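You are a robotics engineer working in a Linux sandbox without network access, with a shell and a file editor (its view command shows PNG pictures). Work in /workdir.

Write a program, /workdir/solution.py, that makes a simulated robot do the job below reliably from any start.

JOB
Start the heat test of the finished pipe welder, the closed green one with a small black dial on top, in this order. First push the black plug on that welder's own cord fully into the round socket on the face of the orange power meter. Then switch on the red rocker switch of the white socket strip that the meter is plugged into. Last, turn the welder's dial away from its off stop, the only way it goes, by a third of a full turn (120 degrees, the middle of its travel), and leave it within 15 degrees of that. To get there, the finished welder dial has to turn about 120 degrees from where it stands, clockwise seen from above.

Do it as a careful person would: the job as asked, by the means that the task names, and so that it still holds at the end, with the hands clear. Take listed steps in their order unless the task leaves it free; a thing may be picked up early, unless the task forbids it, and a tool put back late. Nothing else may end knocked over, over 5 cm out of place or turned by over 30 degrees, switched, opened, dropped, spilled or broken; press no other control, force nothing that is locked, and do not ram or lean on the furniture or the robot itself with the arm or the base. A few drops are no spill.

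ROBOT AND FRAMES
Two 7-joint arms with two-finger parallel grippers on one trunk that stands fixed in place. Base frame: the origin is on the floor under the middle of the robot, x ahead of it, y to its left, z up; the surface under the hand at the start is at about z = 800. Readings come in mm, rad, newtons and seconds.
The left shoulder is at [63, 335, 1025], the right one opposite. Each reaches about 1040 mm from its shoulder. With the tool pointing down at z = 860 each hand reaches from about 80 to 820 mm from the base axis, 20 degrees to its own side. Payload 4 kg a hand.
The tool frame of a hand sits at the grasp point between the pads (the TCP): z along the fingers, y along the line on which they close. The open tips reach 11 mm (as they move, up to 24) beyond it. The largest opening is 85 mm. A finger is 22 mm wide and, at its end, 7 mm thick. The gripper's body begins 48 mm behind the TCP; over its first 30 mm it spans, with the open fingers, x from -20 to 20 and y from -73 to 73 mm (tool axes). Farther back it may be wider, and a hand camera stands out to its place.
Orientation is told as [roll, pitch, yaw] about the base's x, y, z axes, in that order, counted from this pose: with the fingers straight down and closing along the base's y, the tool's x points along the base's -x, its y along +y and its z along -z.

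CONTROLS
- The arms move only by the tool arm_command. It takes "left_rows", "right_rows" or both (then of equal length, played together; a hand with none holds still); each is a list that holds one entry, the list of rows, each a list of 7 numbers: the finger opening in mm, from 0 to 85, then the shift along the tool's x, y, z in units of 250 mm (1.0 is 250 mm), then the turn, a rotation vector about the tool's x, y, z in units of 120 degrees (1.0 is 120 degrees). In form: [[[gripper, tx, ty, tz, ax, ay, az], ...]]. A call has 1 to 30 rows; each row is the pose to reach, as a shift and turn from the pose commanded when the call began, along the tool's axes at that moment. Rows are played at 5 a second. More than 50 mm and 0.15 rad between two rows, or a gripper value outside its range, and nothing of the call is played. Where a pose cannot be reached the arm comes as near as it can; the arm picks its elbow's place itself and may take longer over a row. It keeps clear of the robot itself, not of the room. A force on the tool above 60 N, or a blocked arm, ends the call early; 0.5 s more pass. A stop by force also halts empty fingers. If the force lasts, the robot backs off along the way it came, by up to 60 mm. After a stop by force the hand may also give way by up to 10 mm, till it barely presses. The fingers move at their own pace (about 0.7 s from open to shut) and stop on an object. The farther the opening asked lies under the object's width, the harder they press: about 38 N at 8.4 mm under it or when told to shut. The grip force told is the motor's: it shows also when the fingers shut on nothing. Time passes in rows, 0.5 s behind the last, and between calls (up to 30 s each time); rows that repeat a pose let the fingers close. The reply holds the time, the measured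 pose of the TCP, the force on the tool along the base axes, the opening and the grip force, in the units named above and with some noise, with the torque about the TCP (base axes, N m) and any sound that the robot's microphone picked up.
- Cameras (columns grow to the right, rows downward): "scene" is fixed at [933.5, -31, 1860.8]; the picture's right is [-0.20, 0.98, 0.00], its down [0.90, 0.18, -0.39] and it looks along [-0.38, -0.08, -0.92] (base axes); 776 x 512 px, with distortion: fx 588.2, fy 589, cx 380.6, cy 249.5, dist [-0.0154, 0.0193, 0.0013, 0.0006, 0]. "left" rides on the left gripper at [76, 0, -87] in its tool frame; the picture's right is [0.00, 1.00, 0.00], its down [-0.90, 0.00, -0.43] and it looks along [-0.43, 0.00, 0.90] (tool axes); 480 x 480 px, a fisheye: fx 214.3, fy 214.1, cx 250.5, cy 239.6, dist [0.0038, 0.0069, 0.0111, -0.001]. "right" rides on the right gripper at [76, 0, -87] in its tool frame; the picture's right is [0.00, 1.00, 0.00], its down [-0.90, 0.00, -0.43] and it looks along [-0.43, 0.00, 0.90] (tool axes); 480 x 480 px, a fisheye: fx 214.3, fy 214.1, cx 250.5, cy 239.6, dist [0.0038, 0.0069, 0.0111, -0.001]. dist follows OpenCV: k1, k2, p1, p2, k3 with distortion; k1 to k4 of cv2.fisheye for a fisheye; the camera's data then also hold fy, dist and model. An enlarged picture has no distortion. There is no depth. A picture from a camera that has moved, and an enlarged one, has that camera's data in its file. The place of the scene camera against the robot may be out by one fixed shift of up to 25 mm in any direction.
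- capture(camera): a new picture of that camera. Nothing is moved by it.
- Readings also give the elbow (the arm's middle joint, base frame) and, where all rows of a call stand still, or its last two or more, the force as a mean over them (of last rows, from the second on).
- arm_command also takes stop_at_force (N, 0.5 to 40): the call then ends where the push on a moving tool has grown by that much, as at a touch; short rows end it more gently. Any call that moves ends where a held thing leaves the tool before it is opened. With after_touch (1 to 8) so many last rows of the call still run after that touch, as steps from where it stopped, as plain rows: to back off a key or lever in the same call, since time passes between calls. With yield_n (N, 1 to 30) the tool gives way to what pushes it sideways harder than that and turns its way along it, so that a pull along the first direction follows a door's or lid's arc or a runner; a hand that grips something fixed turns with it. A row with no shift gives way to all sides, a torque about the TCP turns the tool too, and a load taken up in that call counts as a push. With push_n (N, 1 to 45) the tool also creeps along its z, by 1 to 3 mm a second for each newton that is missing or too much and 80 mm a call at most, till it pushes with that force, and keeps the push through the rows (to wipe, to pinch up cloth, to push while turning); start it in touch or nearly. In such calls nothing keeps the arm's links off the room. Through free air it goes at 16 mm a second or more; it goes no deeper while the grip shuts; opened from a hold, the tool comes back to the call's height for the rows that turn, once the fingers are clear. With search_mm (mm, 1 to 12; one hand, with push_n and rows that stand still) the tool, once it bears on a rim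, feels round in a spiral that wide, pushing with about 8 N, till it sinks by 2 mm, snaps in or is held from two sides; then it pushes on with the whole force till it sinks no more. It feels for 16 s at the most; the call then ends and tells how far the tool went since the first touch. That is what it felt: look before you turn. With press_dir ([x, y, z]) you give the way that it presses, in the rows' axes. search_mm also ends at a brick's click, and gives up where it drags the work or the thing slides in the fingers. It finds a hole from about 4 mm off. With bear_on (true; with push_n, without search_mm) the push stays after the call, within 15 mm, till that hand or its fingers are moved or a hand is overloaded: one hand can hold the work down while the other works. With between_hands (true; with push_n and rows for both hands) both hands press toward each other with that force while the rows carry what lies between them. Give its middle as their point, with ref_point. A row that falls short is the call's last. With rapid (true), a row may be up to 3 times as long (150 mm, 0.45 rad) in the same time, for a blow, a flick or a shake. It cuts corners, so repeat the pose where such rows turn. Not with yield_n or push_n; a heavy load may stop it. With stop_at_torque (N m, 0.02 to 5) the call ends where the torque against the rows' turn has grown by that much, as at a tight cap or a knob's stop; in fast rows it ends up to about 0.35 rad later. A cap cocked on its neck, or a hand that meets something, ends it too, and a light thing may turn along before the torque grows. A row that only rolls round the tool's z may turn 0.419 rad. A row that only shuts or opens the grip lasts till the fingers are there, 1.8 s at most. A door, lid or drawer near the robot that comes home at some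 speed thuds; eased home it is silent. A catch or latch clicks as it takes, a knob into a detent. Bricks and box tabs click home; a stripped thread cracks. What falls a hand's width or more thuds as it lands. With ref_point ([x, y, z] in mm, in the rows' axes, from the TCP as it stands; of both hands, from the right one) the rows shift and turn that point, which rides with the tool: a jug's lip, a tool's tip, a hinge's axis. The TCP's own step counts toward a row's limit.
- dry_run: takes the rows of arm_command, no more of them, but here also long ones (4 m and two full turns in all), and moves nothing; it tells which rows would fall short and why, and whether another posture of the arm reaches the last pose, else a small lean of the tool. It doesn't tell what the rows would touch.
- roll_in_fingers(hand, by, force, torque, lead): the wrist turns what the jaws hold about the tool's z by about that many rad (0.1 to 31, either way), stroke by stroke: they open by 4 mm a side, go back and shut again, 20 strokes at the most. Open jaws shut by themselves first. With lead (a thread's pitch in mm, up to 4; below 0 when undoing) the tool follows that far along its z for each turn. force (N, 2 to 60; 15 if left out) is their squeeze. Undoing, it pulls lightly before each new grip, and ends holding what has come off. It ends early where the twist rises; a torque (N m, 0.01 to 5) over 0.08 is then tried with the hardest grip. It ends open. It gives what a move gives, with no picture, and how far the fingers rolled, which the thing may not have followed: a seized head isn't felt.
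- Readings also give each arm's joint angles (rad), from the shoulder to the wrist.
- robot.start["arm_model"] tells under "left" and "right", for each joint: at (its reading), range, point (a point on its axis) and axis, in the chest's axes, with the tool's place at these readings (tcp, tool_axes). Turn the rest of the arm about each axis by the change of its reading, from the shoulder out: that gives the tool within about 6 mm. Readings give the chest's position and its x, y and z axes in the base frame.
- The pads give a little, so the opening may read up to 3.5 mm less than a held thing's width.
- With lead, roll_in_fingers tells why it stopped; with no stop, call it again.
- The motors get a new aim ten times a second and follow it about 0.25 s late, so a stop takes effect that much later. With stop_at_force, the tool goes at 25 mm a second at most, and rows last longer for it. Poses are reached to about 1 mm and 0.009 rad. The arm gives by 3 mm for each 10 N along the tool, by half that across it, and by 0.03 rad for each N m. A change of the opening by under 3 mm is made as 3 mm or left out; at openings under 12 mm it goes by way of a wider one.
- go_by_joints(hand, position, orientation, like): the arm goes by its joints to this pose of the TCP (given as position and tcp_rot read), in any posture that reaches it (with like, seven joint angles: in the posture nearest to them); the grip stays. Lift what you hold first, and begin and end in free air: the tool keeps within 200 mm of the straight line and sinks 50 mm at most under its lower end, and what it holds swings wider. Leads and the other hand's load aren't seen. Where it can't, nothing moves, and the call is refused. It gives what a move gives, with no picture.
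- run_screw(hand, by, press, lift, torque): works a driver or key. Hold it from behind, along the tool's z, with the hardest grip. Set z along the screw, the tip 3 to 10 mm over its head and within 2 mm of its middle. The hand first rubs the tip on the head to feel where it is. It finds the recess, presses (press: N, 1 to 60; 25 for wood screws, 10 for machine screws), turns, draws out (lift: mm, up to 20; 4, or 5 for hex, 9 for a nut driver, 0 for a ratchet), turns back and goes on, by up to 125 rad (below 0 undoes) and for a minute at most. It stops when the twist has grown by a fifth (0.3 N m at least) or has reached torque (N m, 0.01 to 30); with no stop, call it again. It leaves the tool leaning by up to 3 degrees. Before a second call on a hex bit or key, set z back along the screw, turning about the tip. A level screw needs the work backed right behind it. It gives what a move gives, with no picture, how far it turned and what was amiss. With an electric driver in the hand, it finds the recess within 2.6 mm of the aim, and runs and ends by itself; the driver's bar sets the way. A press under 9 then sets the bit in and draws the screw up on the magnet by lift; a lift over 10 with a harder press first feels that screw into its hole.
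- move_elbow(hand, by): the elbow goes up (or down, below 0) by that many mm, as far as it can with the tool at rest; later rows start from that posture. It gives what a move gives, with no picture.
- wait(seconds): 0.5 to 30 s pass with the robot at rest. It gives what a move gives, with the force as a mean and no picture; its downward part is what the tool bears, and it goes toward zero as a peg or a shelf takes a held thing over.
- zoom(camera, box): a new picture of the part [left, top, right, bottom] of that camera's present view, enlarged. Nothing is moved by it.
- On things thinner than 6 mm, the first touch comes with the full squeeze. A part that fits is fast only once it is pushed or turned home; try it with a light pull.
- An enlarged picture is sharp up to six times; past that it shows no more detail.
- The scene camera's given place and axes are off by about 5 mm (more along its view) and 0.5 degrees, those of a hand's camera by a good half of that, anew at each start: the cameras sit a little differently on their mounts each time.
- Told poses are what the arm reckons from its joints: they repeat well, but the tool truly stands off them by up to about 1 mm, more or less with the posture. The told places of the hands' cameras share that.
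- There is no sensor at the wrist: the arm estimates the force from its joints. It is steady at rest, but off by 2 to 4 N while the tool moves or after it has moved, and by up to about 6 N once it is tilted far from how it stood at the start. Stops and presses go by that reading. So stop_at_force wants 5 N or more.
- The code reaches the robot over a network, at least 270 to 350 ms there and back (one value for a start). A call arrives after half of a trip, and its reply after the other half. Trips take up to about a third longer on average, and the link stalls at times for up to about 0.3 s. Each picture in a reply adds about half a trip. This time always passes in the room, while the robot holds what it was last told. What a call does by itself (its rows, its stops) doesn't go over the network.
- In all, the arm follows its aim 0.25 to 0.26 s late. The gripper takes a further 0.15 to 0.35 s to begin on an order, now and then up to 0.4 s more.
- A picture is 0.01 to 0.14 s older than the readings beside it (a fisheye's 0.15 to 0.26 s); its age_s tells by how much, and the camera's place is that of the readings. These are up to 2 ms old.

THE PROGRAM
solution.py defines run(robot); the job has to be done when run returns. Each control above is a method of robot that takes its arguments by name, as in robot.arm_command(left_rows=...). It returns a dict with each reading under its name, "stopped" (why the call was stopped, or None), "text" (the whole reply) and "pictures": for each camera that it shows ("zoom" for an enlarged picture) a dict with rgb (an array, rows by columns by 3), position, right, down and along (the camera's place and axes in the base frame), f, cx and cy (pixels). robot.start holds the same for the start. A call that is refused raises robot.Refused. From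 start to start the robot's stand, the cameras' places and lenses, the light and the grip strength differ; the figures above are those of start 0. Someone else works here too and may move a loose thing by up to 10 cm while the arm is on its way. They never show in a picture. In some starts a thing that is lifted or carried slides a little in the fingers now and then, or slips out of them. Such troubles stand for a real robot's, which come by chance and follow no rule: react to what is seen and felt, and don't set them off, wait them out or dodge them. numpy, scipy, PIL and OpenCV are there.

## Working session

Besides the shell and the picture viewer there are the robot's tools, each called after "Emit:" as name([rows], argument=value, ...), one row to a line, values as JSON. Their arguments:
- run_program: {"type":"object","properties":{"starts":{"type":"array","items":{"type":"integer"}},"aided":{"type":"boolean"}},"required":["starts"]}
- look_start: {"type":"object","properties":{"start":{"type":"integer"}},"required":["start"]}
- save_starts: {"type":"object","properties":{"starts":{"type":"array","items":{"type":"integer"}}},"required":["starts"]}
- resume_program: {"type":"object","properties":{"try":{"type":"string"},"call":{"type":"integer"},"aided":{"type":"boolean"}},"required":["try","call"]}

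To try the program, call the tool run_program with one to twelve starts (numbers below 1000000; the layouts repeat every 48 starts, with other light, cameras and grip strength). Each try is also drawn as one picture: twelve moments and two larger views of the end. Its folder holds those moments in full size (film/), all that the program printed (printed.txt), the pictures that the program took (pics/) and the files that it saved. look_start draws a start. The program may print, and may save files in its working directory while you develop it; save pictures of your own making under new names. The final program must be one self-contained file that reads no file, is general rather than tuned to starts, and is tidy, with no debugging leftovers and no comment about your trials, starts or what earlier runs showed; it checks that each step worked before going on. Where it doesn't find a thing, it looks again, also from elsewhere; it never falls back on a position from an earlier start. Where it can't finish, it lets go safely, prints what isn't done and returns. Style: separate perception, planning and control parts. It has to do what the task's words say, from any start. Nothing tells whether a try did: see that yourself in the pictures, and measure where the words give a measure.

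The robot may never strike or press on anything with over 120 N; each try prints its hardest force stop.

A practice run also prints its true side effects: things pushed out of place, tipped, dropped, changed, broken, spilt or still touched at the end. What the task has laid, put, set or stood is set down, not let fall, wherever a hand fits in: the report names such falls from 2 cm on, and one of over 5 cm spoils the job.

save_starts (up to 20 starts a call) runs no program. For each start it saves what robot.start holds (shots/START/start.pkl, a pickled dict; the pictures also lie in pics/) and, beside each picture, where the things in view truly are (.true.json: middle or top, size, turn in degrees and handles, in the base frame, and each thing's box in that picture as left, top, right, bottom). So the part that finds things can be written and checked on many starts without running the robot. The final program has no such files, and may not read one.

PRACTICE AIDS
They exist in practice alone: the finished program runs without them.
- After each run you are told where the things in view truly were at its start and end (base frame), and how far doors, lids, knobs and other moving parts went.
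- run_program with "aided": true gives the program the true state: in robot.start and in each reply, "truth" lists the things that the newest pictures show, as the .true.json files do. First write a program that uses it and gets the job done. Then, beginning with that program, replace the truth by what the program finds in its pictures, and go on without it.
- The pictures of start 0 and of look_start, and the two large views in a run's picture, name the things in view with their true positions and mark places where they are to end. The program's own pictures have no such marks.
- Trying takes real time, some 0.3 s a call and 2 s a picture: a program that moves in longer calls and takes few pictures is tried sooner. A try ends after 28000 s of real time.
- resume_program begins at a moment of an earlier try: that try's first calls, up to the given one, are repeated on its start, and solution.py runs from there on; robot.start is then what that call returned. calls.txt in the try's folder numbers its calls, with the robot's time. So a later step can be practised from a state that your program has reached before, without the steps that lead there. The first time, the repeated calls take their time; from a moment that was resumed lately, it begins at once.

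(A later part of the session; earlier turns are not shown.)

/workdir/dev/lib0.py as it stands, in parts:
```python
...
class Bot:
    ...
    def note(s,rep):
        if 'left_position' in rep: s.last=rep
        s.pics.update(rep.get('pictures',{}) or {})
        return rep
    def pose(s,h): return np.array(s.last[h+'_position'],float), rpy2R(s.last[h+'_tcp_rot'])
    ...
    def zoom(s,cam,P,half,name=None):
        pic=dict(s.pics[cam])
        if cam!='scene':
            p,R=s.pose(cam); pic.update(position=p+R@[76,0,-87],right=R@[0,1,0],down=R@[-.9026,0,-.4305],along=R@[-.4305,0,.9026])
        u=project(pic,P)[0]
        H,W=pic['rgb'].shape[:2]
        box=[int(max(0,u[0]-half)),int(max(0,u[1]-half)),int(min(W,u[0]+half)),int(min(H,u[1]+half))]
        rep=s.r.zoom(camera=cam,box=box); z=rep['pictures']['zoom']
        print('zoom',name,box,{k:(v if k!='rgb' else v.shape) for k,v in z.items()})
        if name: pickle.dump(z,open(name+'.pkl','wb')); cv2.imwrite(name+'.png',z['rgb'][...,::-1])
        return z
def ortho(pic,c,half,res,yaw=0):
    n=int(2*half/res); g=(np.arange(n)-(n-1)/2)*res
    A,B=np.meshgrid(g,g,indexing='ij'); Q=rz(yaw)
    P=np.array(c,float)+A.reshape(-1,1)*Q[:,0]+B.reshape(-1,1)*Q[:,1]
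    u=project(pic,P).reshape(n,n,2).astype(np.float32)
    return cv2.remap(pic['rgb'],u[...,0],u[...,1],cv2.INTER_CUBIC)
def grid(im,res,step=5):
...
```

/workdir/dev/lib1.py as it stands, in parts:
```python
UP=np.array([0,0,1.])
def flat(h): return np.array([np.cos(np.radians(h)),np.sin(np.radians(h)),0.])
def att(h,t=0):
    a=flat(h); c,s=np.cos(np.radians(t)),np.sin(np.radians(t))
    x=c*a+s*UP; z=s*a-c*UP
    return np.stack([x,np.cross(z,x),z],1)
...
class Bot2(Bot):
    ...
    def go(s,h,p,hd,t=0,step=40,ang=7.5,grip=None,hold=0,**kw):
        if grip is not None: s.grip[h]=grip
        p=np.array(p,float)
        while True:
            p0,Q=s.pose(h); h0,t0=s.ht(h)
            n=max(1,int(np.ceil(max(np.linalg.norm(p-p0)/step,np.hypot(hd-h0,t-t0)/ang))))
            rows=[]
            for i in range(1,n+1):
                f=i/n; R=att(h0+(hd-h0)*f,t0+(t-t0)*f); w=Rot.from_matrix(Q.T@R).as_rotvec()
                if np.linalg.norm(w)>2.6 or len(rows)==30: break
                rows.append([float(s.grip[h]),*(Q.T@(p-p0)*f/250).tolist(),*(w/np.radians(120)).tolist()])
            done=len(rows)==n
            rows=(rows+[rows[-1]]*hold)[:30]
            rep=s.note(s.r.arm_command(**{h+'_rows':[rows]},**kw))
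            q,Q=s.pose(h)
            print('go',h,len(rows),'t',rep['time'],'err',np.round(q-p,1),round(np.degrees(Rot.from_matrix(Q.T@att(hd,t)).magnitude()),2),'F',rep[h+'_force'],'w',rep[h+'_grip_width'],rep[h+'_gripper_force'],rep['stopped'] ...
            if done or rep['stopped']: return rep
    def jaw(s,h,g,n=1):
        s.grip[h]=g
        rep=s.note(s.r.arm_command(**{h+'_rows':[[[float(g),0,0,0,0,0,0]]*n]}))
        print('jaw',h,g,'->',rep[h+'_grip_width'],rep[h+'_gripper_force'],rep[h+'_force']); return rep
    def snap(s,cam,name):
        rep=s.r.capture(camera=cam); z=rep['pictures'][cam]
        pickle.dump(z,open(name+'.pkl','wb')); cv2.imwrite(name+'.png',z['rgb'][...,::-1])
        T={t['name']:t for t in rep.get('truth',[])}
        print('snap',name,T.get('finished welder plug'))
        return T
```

```bash
cd /workdir; cat > dev/mont.py <<'E'
import sys,cv2,numpy as np
cols=int(sys.argv[1]); H=int(sys.argv[2]); ims=[]
for f in sys.argv[3:]:
    im=cv2.imread(f); im=cv2.resize(im,(int(im.shape[1]*H/im.shape[0]),H),interpolation=cv2.INTER_AREA if H<im.shape[0] else cv2.INTER_CUBIC)
    cv2.putText(im,'/'.join(f.split('/')[-3:]).replace('runs/','').replace('pics/','')[:-4],(4,14),0,.45,(0,255,255),1); ims.append(im)
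rows=[np.hstack(ims[i:i+cols]) for i in range(0,len(ims),cols)]
W=max(r.shape[1] for r in rows)
cv2.imwrite('/workdir/dev/a.png',np.vstack([np.pad(r,((0,0),(0,W-r.shape[1]),(0,0))) for r in rows]))
E
cd runs/005_start0; grep -v '^zoom' printed.txt | cut -c1-190 | head -30; python3 ../../dev/mont.py 4 380 plug_[a-g].png l6.png
```

```text
(np.float64(-180.00022918327085), np.float64(0.11459201739148402)) (np.float64(180.0), np.float64(-1.4033437308324485e-17))
go left 20 t 4.8 err [-34.3 -39.4  33.6] 36.02 F [0.8, -0.1, -0.5] w 85.3 0.0 None J [ 0.43  0.38  0.36  1.56 -0.13  1.24  0.58]
go left 5 t 6.8 err [ 0.3 -0.3  0.2] 0.3 F [-0.9, 0.7, 0.2] w 85.3 0.1 None J [ 0.39  0.48  0.48  1.52 -0.24  1.19  0.13]
go left 2 t 8.0 err [ 0.  -0.1  0.3] 0.25 F [-0.5, 0.7, 0.8] w 85.3 0.0 None J [ 0.39  0.57  0.48  1.64 -0.29  1.    0.18]
go left 2 t 9.7 err [-0.1 -0.8 -0.4] 0.62 F [-0.1, 0.1, 0.3] w 85.3 0.0 None J [ 0.43  0.47  0.48  1.82 -0.27  0.91  0.17]
go left 3 t 11.5 err [ 0.2  0.2 -0.7] 0.38 F [-0.6, 0.1, 0.6] w 85.3 0.1 None J [ 0.34  0.7   0.47  1.41 -0.32  1.12  0.18]
go left 5 t 13.8 err [-1.   0.   0.8] 0.19 F [0.1, 1.3, 0.0] w 85.3 0.1 None J [ 0.4   0.42  0.5   1.35 -0.2   1.42  0.09]
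go right 19 t 18.4 err [-66.3  16.4  26.3] 37.39 F [-0.2, 1.0, -0.3] w 85.3 0.0 None J [-0.17  0.76 -0.58  0.86  0.39  1.61  0.39]
go right 5 t 20.4 err [ 0.4 -0.5  0.1] 0.39 F [-0.5, -0.2, 1.2] w 85.3 0.1 None J [-0.07  0.97 -0.41  0.47  0.34  1.73 -0.11]
go right 4 t 22.0 err [0.6 0.  0.5] 0.46 F [0.0, 0.2, 1.0] w 50.3 0.1 None J [-0.12  1.   -0.43  0.84  0.37  1.35 -0.2 ]
snap r0 {'name': 'finished welder plug', 'centre': [787.0, -315.0, 808.0], 'size': [16.0, 24.0, 56.0], 'yaw': -2.0, 'tilt': 90, 'foot_top_z': [800.0, 816.0]}
go right 2 t 25.0 err [-1.5 -0.2 -1.9] 0.48 F [0.6, 0.2, -0.2] w 50.0 0.0 None J [ 0.01  1.38 -0.37  0.02  0.37  1.74 -0.06]
go right 2 t 26.3 err [ 0.2 -0.5  2. ] 0.33 F [0.2, 0.2, -0.5] w 50.3 0.1 None J [ 0.    1.36 -0.32  0.14  0.32  1.65 -0.08]
jaw right 0 -> 24.1 37.5 [0.1, 0.3, -0.3]
go right 2 t 30.9 err [-0.2  0.1 -0.1] 0.29 F [0.2, 0.2, -1.1] w 24.1 37.8 None J [ 0.02  1.38 -0.32  0.02  0.31  1.74 -0.06]
snap s1 {'name': 'finished welder plug', 'centre': [787.0, -315.0, 832.0], 'size': [16.0, 24.0, 56.0], 'yaw': 79.0, 'tilt': 90, 'foot_top_z': [824.0, 840.0]}
go right 7 t 33.7 err [ 1.  -0.4  0.1] 0.18 F [-0.4, -0.6, 0.0] w 24.1 37.7 None J [ 0.13  1.08 -0.21  0.71  0.18  1.36 -0.3 ]
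go right 3 t 35.2 err [-0.1  0.8  0.8] 0.39 F [-0.5, 0.2, 2.2] w 24.1 38.2 None J [ 0.13  1.1  -0.2   0.74  0.19  1.32 -0.3 ]
jaw right 45 -> 44.9 0.0 [0.1, 0.1, 1.0]
go right 3 t 38.2 err [-0.6 -1.   1.1] 0.27 F [0.3, 0.3, -0.1] w 44.9 0.1 None J [ 0.14  1.03 -0.2   0.56  0.17  1.55 -0.28]
go right 11 t 42.0 err [ 0.1  1.1 -0.5] 0.34 F [0.5, 0.0, 0.5] w 44.9 0.0 None J [-0.52  0.28 -0.2   1.53  0.05  1.34  0.31]
snap s2 {'name': 'finished welder plug', 'centre': [728.0, -199.0, 808.0], 'size': [16.0, 24.0, 56.0], 'yaw': 17.0, 'tilt': 90, 'foot_top_z': [800.0, 816.0]}
go left 13 t 46.3 err [ 0.6 -0.5  1.5] 0.26 F [-0.9, 1.1, 1.3] w 50.3 0.0 None J [ 1.12  1.29  0.88  0.35  0.06  1.26 -1.28]
go left 3 t 47.7 err [-1.  -1.5  3.2] 0.24 F [0.0, -0.2, 1.6] w 50.3 0.0 None J [ 1.04  1.49  0.88  0.18  0.07  1.24 -1.38]
snap s3 {'name': 'finished welder plug', 'centre': [728.0, -199.0, 808.0], 'size': [16.0, 24.0, 56.0], 'yaw': 17.0, 'tilt': 90, 'foot_top_z': [800.0, 816.0]}
go left 5 t 51.1 err [0.8 1.5 2.1] 0.29 F [-1.8, 2.6, 5.5] w 50.7 0.9 None J [ 1.04  1.55  0.88  0.18  0.08  1.22 -1.43]
jaw left 0 -> 24.1 37.4 [-2.9, 1.7, 7.4]
go left 5 t 56.0 err [-0.   1.9 -7.1] 0.24 F [0.3, 0.5, -1.4] w 24.1 38.3 None J [ 0.99  1.46  0.92  0.04  0.01  1.37 -1.31]
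snap s4 {'name': 'finished welder plug', 'centre': [727.0, -198.0, 897.0], 'size': [16.0, 24.0, 56.0], 'yaw': 157.0, 'tilt': 90, 'foot_top_z': [889.0, 906.0]}
go left 7 t 57.9 err [ -0.  -97.1 -36.2] 49.6 F [-0.2, 0.5, 0.3] w 24.1 37.2 None J [ 0.99  1.45  0.91  0.05  0.    1.37 -1.31]
```

View /workdir/dev/a.png

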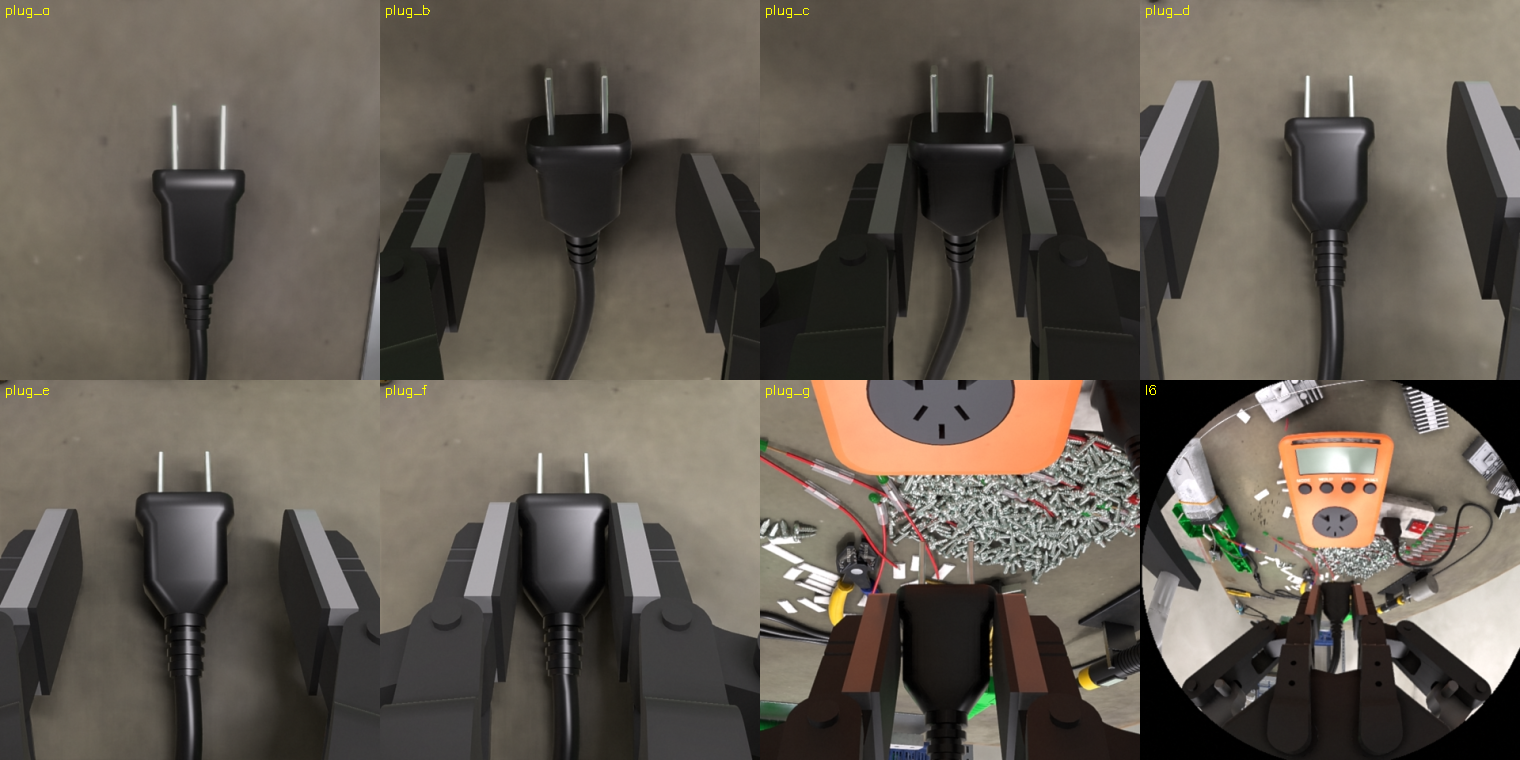

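View /workdir/runs/005_start0/film.png

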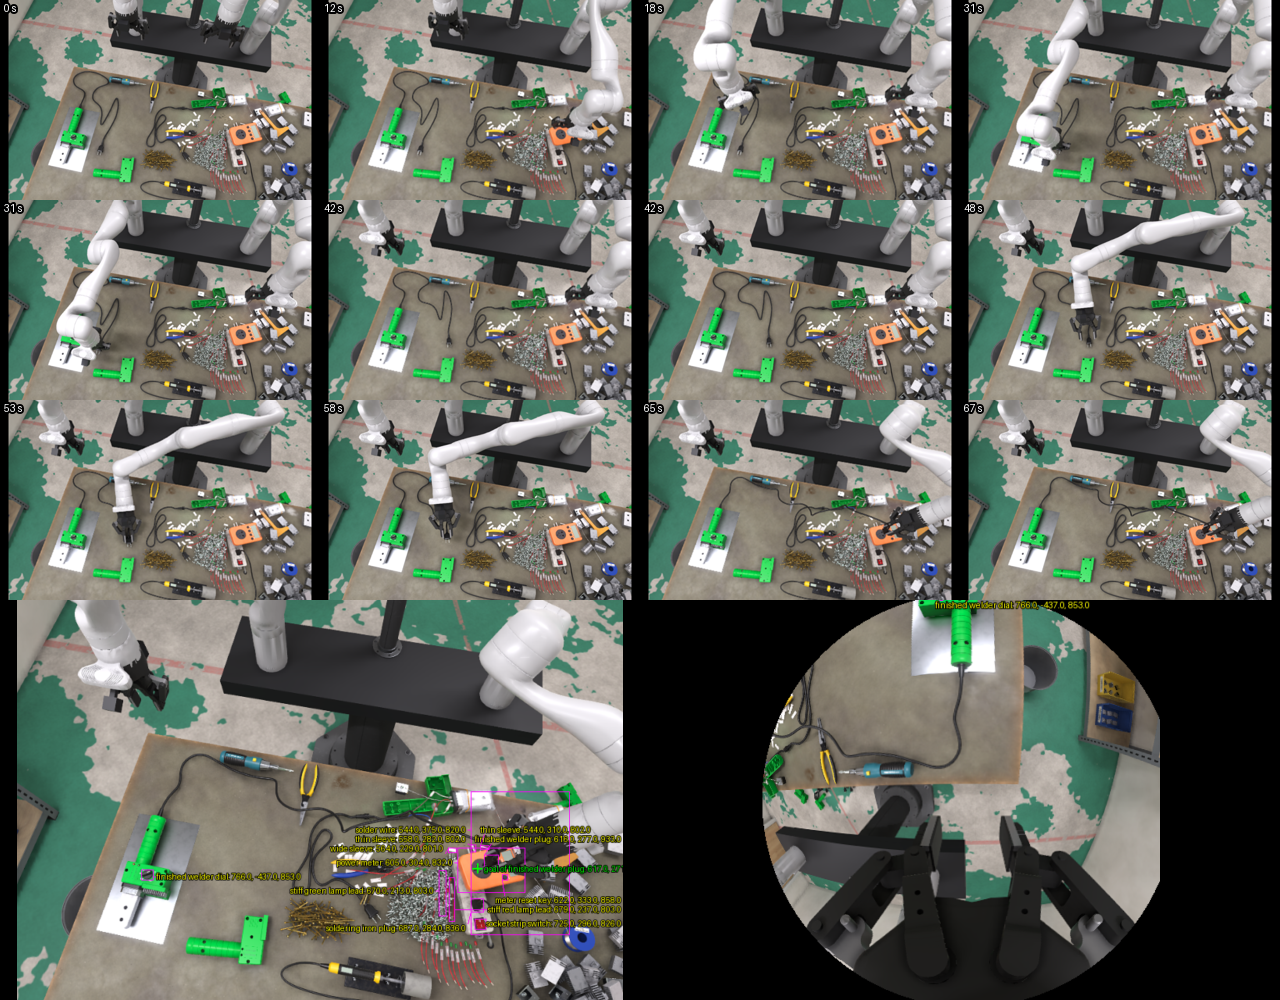

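```bash
cd /workdir; python3 - <<'E'
import sys; sys.path.insert(0,'/workdir/dev')
from lib0 import *
out=[]
for z in (857,849):
  row=[]
  for n in 'abc':
    pic=pickle.load(open(f'/workdir/runs/005_start0/sock_{n}.pkl','rb'))
    res=.05
    im=ortho(pic,[608,297,z],25,res,-67)
    g=cv2.GaussianBlur(im.max(2),(0,0),1.5)
    lv=np.median(g[350:650,350:650])
    m=(g<lv*.5).astype(np.uint8)
    k,lab,st,c=cv2.connectedComponentsWithStats(m)
    print(z,n,pic['position'],[tuple(np.round((c[i][::-1]-499.5)*res,2).tolist())+(round(st[i,3]*res,1),round(st[i,2]*res,1)) for i in range(1,k) if st[i,4]>1500])
    row.append(grid(cv2.resize(im,(500,500),interpolation=cv2.INTER_AREA),.1))
  out.append(np.hstack(row))
cv2.imwrite('/workdir/dev/a.png',np.vstack(out)[...,::-1])
E
```

```text
857 a [610.9 289.6 983.7] [(-17.45, -21.78, np.float64(22.5), np.float64(9.6)), (-21.48, 18.78, np.float64(10.6), np.float64(18.6)), (7.03, 6.93, np.float64(8.5), np.float64(5.1)), (7.09, -7.1, np.float64(8.5), np.float64(5.1)), (20.76, 6.36, np.float64(6.8), np.float64(5.0)), (20.83, -6.44, np.float64(6.8), np.float64(4.9)), (23.55, 24.37, np.float64(4.2), np.float64(1.8))]
857 b [560.8 290.6 983.2] [(-21.44, -23.48, np.float64(10.6), np.float64(4.6)), (6.48, -7.98, np.float64(8.5), np.float64(5.1)), (6.41, 5.84, np.float64(8.5), np.float64(4.7)), (20.1, 5.37, np.float64(6.7), np.float64(4.9)), (20.16, -7.29, np.float64(6.7), np.float64(4.8))]
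857 c [671.8 290.3 982.4] [(-20.96, -23.21, np.float64(12.2), np.float64(5.4)), (-21.47, 18.44, np.float64(10.6), np.float64(19.4)), (6.75, 7.86, np.float64(8.6), np.float64(5.2)), (6.9, -6.06, np.float64(8.6), np.float64(4.9)), (20.56, 7.32, np.float64(6.8), np.float64(5.1)), (20.61, -5.54, np.float64(6.8), np.float64(4.9))]
849 a [610.9 289.6 983.7] [(-18.88, -22.39, np.float64(18.2), np.float64(7.8)), (-22.25, 20.15, np.float64(8.2), np.float64(14.4)), (7.02, -7.53, np.float64(9.0), np.float64(5.4)), (6.96, 7.39, np.float64(9.0), np.float64(5.4)), (21.56, 6.77, np.float64(7.0), np.float64(5.2)), (21.61, -6.82, np.float64(7.0), np.float64(5.2))]
849 b [560.8 290.6 983.2] [(-20.41, -23.06, np.float64(13.6), np.float64(5.9)), (7.62, 9.12, np.float64(9.0), np.float64(5.0)), (7.68, -5.57, np.float64(9.0), np.float64(5.4)), (22.03, -4.76, np.float64(6.4), np.float64(5.1)), (22.01, 8.55, np.float64(6.4), np.float64(5.2))]
849 c [671.8 290.3 982.4] [(-22.07, 19.61, np.float64(8.8), np.float64(16.0)), (5.36, -10.03, np.float64(9.2), np.float64(5.2)), (5.21, 4.78, np.float64(9.1), np.float64(5.5)), (19.89, 4.21, np.float64(7.3), np.float64(5.4)), (19.94, -9.47, np.float64(7.2), np.float64(5.2))]
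```

View /workdir/dev/a.png

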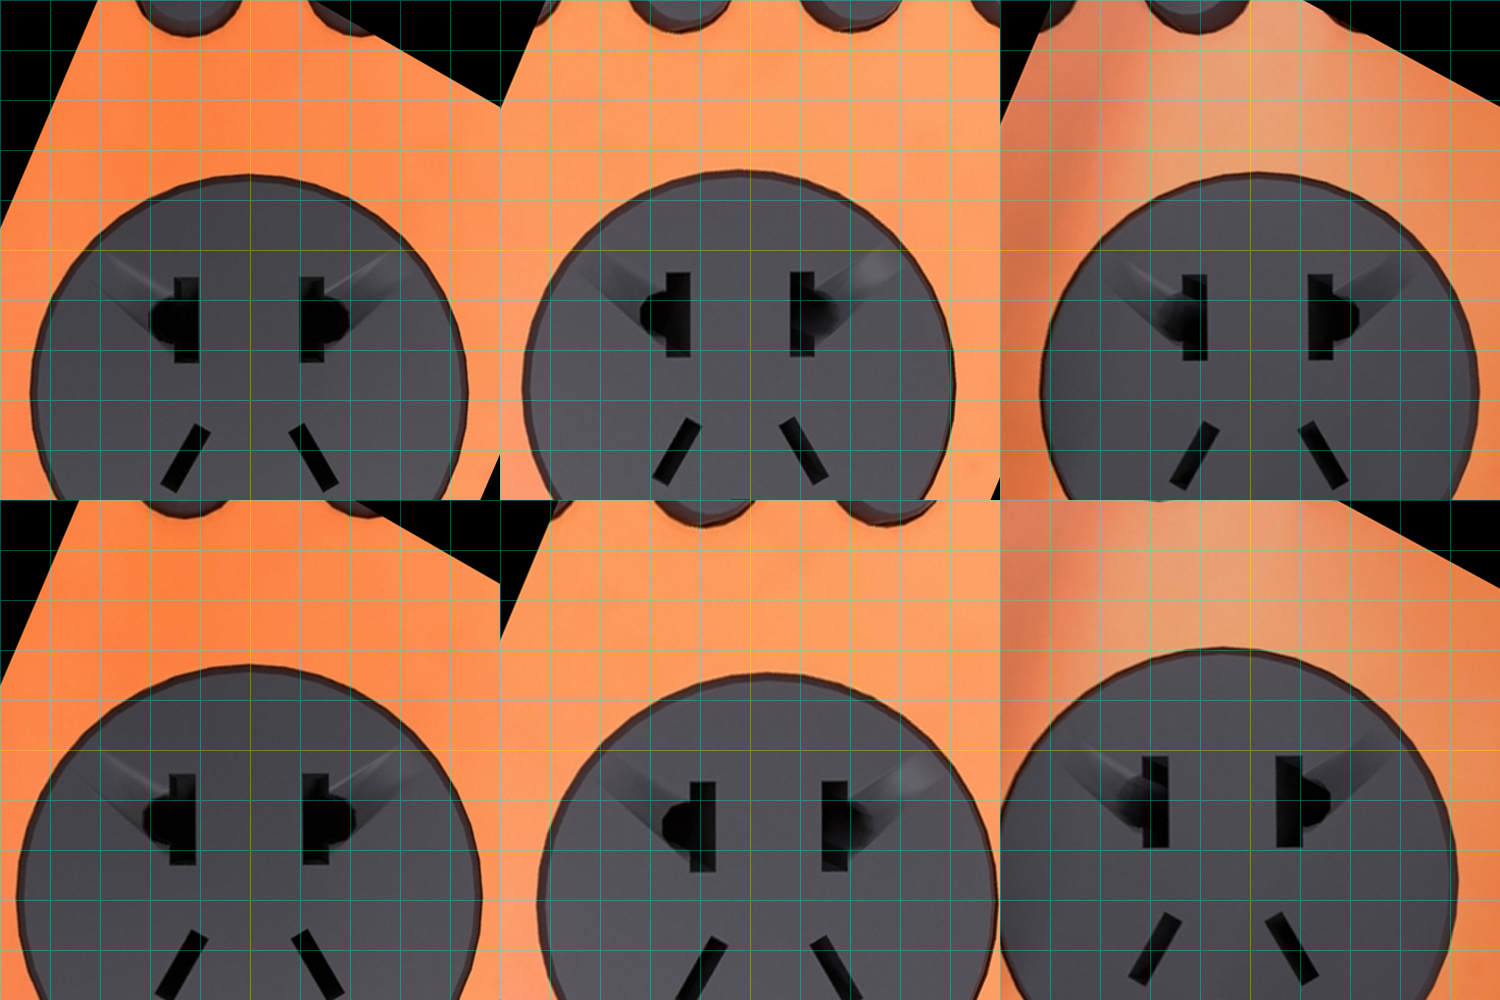

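```bash
cd /workdir; tail -4 runs/005_start0/calls.txt; cat >> dev/lib1.py <<'E'
def tell(rep):
    print('   >>',' | '.join(l for l in rep['text'].split('\n') if not l.startswith(('right_','chest','left_joint','left_elbow','right joints'))))
E
cat dev/lib0.py dev/lib1.py - > solution.py <<'E'
def run(robot):
    b=Bot2(robot); b.grip['left']=0; b.pics['left']={'rgb':np.zeros((480,480,3)),'f':214.3,'fy':214.1,'cx':250.5,'cy':239.6,'dist':[0.0038,0.0069,0.0111,-0.001],'model':'fisheye'}
    print(list(robot.start))
    T=b.snap('left','a'); plug=np.array(T['finished welder plug']['centre']); met=np.array(T['power meter']['centre'])
    sock=met+15*flat(-67); sock[2]=857
    off=b.pose('left')[0]-(plug-[0,0,28])
    b.go('left',sock+off+[0,0,15]+25*flat(-67),113,-35); b.zoom('left',b.pose('left')[0]-off+[0,0,8],45,'h_a')
    b.go('left',sock+off+[0,0,15],113,-35); b.zoom('left',sock+[0,0,12],45,'h_b')
    b.go('left',sock+off+[0,0,4],113,-35); b.zoom('left',sock+[0,0,8],40,'h_c'); b.snap('left','b'); b.snap('scene','sb')
    R=b.pose('left')[1]
    rep=b.note(robot.arm_command(left_rows=[[[0,0,0,0,0,0,0]]*10],push_n=30,search_mm=4,press_dir=(R.T@-UP).tolist())); tell(rep)
    b.zoom('left',sock+[0,0,8],40,'h_d'); b.snap('left','c')
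    rep=b.note(robot.arm_command(left_rows=[[[0,0,0,0,0,0,0]]*15],push_n=45,press_dir=(R.T@-UP).tolist())); tell(rep)
    b.zoom('left',sock+[0,0,8],40,'h_e'); b.snap('left','d')
E
```

```text
40 65.2 s arm_command
41 65.5 s capture
42 66.0 s capture
43 66.5 s zoom
```

Emit:
resume_program(try="005_start0", call=43, aided=true)

```text
start 0: the program ran to its end; ended at 85 s after 15 calls; force stops 0; side effects: power meter is still touched; test plug is still touched; picture: runs/006_start0/film.png
truly, at the start (base frame, mm): finished welder plug middle [787.0, -315.0, 808.0], turned -2.0 degrees; power meter middle [605.0, 304.0, 832.0], turned -67.0 degrees; socket strip switch middle [725.0, 296.0, 826.0], turned to -11.0 degrees (shut -11.0, open 11.0); finished welder dial middle [766.0, -437.0, 853.0], turned to 0.0 degrees (shut 0.0, open 240.0); screwdriver direction switch middle [441.0, -280.0, 834.0], slid to 0.0 (shut 0.0, open 7.0); screwdriver cross bit middle [439.0, -205.0, 816.0], turned to -0.0 degrees (shut 0.0, open 360.0); cordless screwdriver middle [442.0, -295.0, 816.0], turned -88.0 degrees; thermostat capillary middle [450.0, 159.0, 824.0]; brown core sleeve middle [440.0, 165.0, 823.0], turned 152.0 degrees; cord brown core middle [461.0, 157.0, 823.0]; thermostat middle [435.0, 93.0, 815.0], turned 87.0 degrees; short red lamp lead middle [464.0, 197.0, 826.0]; short lead sleeve middle [469.0, 205.0, 829.0], turned -22.0 degrees; long-nose pliers moving arm middle [465.0, -150.0, 805.0], turned to 0.0 degrees (shut 0.0, open -14.0); long red lamp lead middle [502.0, 166.0, 825.0]; cord blue core middle [509.0, 147.0, 823.0]
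truly, at the end (base frame, mm): finished welder plug middle [610.0, 288.0, 870.0], turned -68.0 degrees; power meter middle [605.0, 304.0, 832.0], turned -67.0 degrees; socket strip switch middle [725.0, 296.0, 826.0], turned to -11.0 degrees (shut -11.0, open 11.0); finished welder dial middle [766.0, -437.0, 853.0], turned to 0.0 degrees (shut 0.0, open 240.0); meter hold key middle [590.0, 319.0, 858.0], slid to -0.0 (shut 0.0, open 2.0); meter light key middle [606.0, 326.0, 858.0], slid to -0.0 (shut 0.0, open 2.0); meter mode key middle [574.0, 312.0, 858.0], slid to -0.0 (shut 0.0, open 2.0); meter reset key middle [622.0, 333.0, 858.0], slid to -0.0 (shut 0.0, open 2.0); flat heat sink middle [590.0, 324.0, 808.0], turned -39.0 degrees; soldering iron plug middle [687.0, 284.0, 836.0], turned -67.0 degrees; thin sleeve middle [544.0, 310.0, 802.0], turned -97.0 degrees; red wire offcut middle [537.0, 344.0, 801.0], turned -82.0 degrees; solder wire middle [544.0, 375.0, 820.0]; wide sleeve middle [564.0, 229.0, 801.0], turned -95.0 degrees; stiff red lamp lead middle [679.0, 237.0, 803.0], turned -90.0 degrees; bossed heat sink middle [533.0, 374.0, 809.0], turned 45.0 degrees
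truly, parts that move: socket strip switch turns from -11 (shut) to 11 (open) degrees: -11 at the start, -11 to -11 on the way, -11 at the end; finished welder dial turns from 0 (shut) to 240 (open) degrees: 0 at the start, 0 to 0 on the way, 0 at the end; screwdriver direction switch slides from 0 (shut) to 7 (open) mm: 0 at the start, 0 to 0 on the way, 0 at the end; screwdriver cross bit turns from 0 (shut) to 360 (open) degrees: -0 at the start, -0 to -0 on the way, -0 at the end; long-nose pliers moving arm turns from 0 (shut) to -14 (open) degrees: 0 at the start, 0 to 0 on the way, 0 at the end; meter mode key slides from 0 (shut) to 2 (open) mm: -0 at the start, -0 to -0 on the way, -0 at the end; meter hold key slides from 0 (shut) to 2 (open) mm: -0 at the start, -0 to -0 on the way, -0 at the end; meter light key slides from 0 (shut) to 2 (open) mm: -0 at the start, -0 to -0 on the way, -0 at the end
5, 'cx': 242.8, 'cy': 248.7, 'age_s': 0.248, 'rgb': (480, 480, 3)}
go left 1 t 71.3 err [0.2 0.8 0.2] 0.16 F [0.4, 0.1, 0.9] w 24.1 37.9 None J [ 0.39  1.    1.29  1.65 -1.46  1.7  -0.85]
zoom h_c [209, 207, 289, 287] {'position': array([561.3, 407.2, 929.3]), 'right': array([ 0.9201,  0.3917, -0.0012]), 'down': array([ 0.1955, -0.4566,  0.8679]), 'along': array([ 0.3394, -0.7989, -0.4967]), 'f': 1251.5, 'cx': 249.1, 'cy': 194.5, 'age_s': 0.236, 'rgb': (480, 480, 3)}
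snap b {'name': 'finished welder plug', 'centre': [611.0, 291.0, 889.0], 'size': [16.0, 24.0, 56.0], 'yaw': -67.0, 'tilt': 0, 'foot_top_z': [861.0, 917.0]}
snap sb {'name': 'finished welder plug', 'centre': [611.0, 291.0, 889.0], 'size': [16.0, 24.0, 56.0], 'yaw': -67.0, 'tilt': 0, 'foot_top_z': [861.0, 917.0]}
   >> time: 79.2 | left_position: [603.1, 302.8, 883.3] | left_tcp_rot: [0.004, -0.665, -1.171] | left_force: [1.0, 0.0, 2.5] | left_mean force: [-0.44, 0.54, 9.55] | left_moment: [0.09, 0.04, -0.01] | left_grip_width: 24.1 | left_gripper_force: 38.4 | left joints allow a turn about the tool's z of: [3.84, -2.269] | the left tool went since the first touch: [-2.3, -0.9, -15.3] | heard: snap | stopped in row 10 (left hand): it sank and bears again, or is held from two sides; the commanded pose is now the measured one
zoom h_d [213, 233, 293, 313] {'position': array([558.7, 407.6, 903.3]), 'right': array([0.9211, 0.3893, 0.0035]), 'down': array([ 0.1714, -0.4138,  0.8941]), 'along': array([ 0.3495, -0.823 , -0.4479]), 'f': 1221.5, 'cx': 224.3, 'cy': 37.9, 'age_s': 0.248, 'rgb': (480, 480, 3)}
snap c {'name': 'finished welder plug', 'centre': [609.0, 289.0, 870.0], 'size': [16.0, 24.0, 56.0], 'yaw': -67.0, 'tilt': 2, 'foot_top_z': [842.0, 899.0]}
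   >> time: 84.0 | left_position: [603.3, 302.3, 881.7] | left_tcp_rot: [0.014, -0.693, -1.188] | left_force: [-9.2, 0.4, 45.2] | left_mean force: [-8.66, 0.75, 37.68] | left_moment: [-0.39, 0.49, -0.31] | left_grip_width: 24.1 | left_gripper_force: 38.4 | left joints allow a turn about the tool's z of: [3.665, -2.269]
zoom h_e [214, 234, 294, 314] {'position': array([559.8, 407.8, 898.5]), 'right': array([0.9249, 0.3802, 0.0106]), 'down': array([ 0.1515, -0.3941,  0.9065]), 'along': array([ 0.3488, -0.8368, -0.4221]), 'f': 1219.6, 'cx': 218.3, 'cy': 32.1, 'age_s': 0.249, 'rgb': (480, 480, 3)}
snap d {'name': 'finished welder plug', 'centre': [610.0, 288.0, 870.0], 'size': [16.0, 24.0, 56.0], 'yaw': -68.0, 'tilt': 0, 'foot_top_z': [842.0, 898.0]}
```

```bash
cd /workdir/runs/006_start0; python3 ../../dev/mont.py 3 480 h_[a-e].png d.png
```

```text
(no output)
```

View /workdir/dev/a.png

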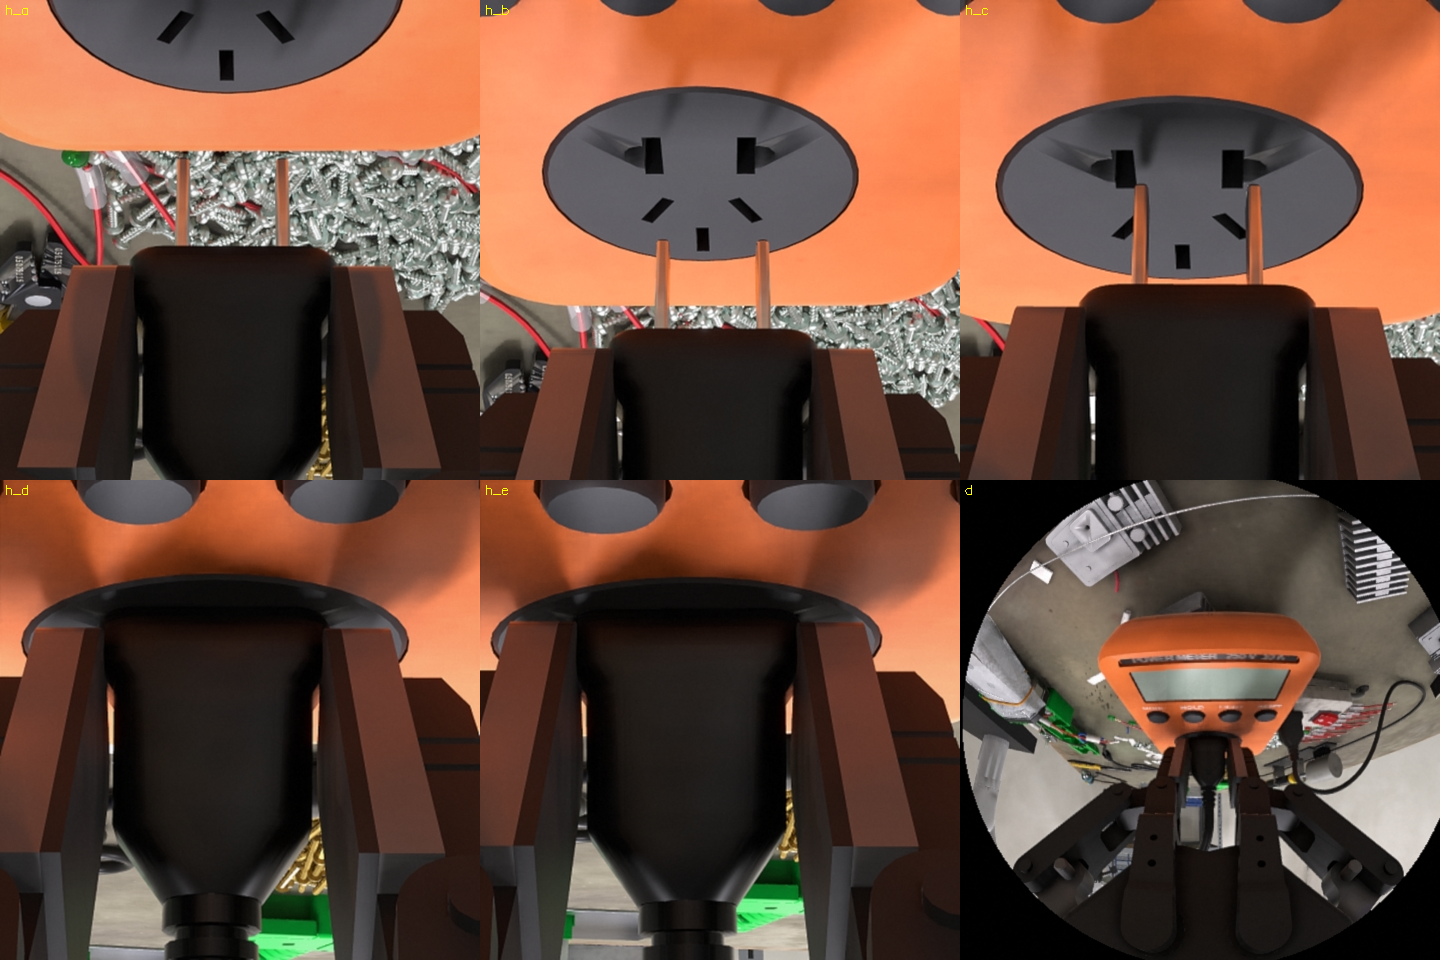

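```bash
cd /workdir; python3 - <<'E'
s=open('dev/lib1.py').read()
s=s.replace("""rep['stopped'],'J',np.round(rep[h+'_joint angles'],2))""","""rep['stopped'],'J',np.round(rep[h+'_joint angles'],2),s.brief(h))""")
s=s.replace("""    def jaw(""","""    def T(s): return {t['name']:t for t in s.last.get('truth',[])}
    def brief(s,h):
        t=s.T().get('finished welder plug')
        if not t: return ''
        p,R=s.pose(h); return f"PLUG {t['centre']} {t['yaw']} {t['tilt']} rel {np.round(R.T@(t['centre']-p),1)}"
    def jaw(""")
s=s.replace("rep=s.r.capture(camera=cam); z=","rep=s.note(s.r.capture(camera=cam)); z=")
open('dev/lib1.py','w').write(s)
s=open('dev/lib0.py').read()
s=s.replace("        print('zoom',name,box,{k:(v if k!='rgb' else v.shape) for k,v in z.items()})\n","        s.last=rep\n")
open('dev/lib0.py','w').write(s)
E
cat dev/lib0.py dev/lib1.py - > solution.py <<'E'
def run(robot):
    b=Bot2(robot)
    T=b.T()
    P='finished welder plug'
    plug=np.array(T[P]['centre']); met=np.array(T['power meter']['centre']); dial=np.array(T['finished welder dial']['centre']); sw=np.array(T['socket strip switch']['pivot'])
    home=plug.copy()
    b.go('left',[330,420,1100],0)
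    b.go('right',[330,-560,1100],0); b.snap('scene','s0')
    b.go('right',plug+[-90,0,200],0)
    b.go('right',plug+[-90,0,70],0,grip=50)
    T=b.snap('right','r0'); plug=np.array(T[P]['centre']); yaw=T[P]['yaw']
    b.zoom('right',plug,60,'plug_a')
    g=plug-4*flat(yaw); g[2]=826.5
    b.go('right',g+[0,0,30],yaw,12); b.go('right',g+[0,0,2],yaw,12,step=15)
    b.jaw('right',0)
    b.go('right',g+[0,0,25],yaw,12,step=15)
    q=home+[-100,135,18.5]
    b.go('right',q+[0,0,25],-15,12,step=20); b.go('right',q+[0,0,2.5],-15,12,step=10); b.jaw('right',45)
    b.go('right',q+[0,0,100],-15,12)
    b.go('right',[450,-480,1050],0); T=b.snap('scene','s2')
    plug=np.array(T[P]['centre']); yaw=T[P]['yaw']
    b.go('left',plug+[-40,0,160],yaw,55,grip=50)
    z=att(yaw,55)[:,2]
    g=plug-7*flat(yaw); g[2]=813; g=g-14*z
    b.go('left',g+[0,0,40],yaw,55); b.zoom('left',plug,60,'plug_d')
    T=b.T(); plug=np.array(T[P]['centre']); yaw=T[P]['yaw']; g=plug-7*flat(yaw); g[2]=813; g=g-14*z
    b.go('left',g,yaw,55,step=10,stop_at_force=10)
    b.jaw('left',0); b.zoom('left',plug,60,'plug_f')
    b.go('left',g+[0,0,100],yaw,55,step=20)
    sock=met+15*flat(-67); sock[2]=857
    mid=(g+sock)/2; mid[2]=1000
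    b.go('left',mid,55,0,step=20)
    b.go('left',sock+[0,0,120],113,-35,step=20)
    T=b.snap('left','a'); plug=np.array(T[P]['centre'])
    if T[P]['tilt']>30: print('LOST'); b.snap('scene','lost'); return
    off=b.pose('left')[0]-(plug-[0,0,28])
    b.go('left',sock+off+[0,0,15],113,-35); b.zoom('left',sock+[0,0,12],45,'h_b')
    off=b.pose('left')[0]-(np.array(b.T()[P]['centre'])-[0,0,28])
    b.go('left',sock+off+[0,0,7],113,-35); b.zoom('left',sock+[0,0,8],40,'h_c')
    R=b.pose('left')[1]
    rep=b.note(robot.arm_command(left_rows=[[[0,0,0,0,0,0,0]]*10],push_n=45,search_mm=4,press_dir=(R.T@-UP).tolist())); tell(rep); print(b.brief('left'))
    b.zoom('left',sock+[0,0,8],40,'h_d')
    b.jaw('left',45)
    p,R=b.pose('left'); b.go('left',p-90*R[:,2],113,-35,step=20); b.zoom('left',sock+[0,0,8],45,'h_e')
    b.go('left',sw+[-76,-10,130],0,0); b.go('left',sw+[-76,-10,90],0,0); b.zoom('left',sw,45,'sw_a')
    b.go('left',sw+[0,0,130],-73,-12,grip=0)
    R=att(-73,-12); tip=sw+9.5*flat(17)+[0,0,6]; g=tip-R@[11,0,24]
    b.go('left',g+[0,0,8],-73,-12,step=20); b.zoom('left',sw,55,'sw_b')
    rep=b.go('left',g+[0,0,-8],-73,-12,step=2,stop_at_force=15); tell(rep); print(b.T().get('socket strip switch'))
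    b.go('left',g+[0,0,100],-73,-12); b.go('left',sw+[-76,-10,110],0,0,grip=85);b.go('left',sw+[-76,-10,90],0,0); b.zoom('left',sw,45,'sw_c')
    b.go('left',[400,420,1100],0)
    T=b.snap('scene','s3'); dial=np.array(T['finished welder dial']['centre'])
    b.go('right',dial+[-76,0,120],0,grip=30); b.go('right',dial+[-76,0,50],0); b.zoom('right',dial,40,'dial_a')
    b.go('right',dial+[0,0,45],120); b.zoom('right',dial,40,'dial_b')
    rep=b.go('right',dial+[0,0,10],120,step=5,stop_at_force=6); tell(rep)
    p=b.pose('right')[0]+[0,0,3]; b.go('right',p,120); b.jaw('right',4)
    rep=b.go('right',p,0,ang=6); tell(rep); print(b.T().get('finished welder dial'))
    b.jaw('right',30); b.go('right',p+[0,0,30],0);  b.go('right',dial+[-76,0,50],0); b.zoom('right',dial,40,'dial_c')
    b.go('right',[450,-480,1050],0); b.snap('scene','s4')
E
```

```text
(no output)
```

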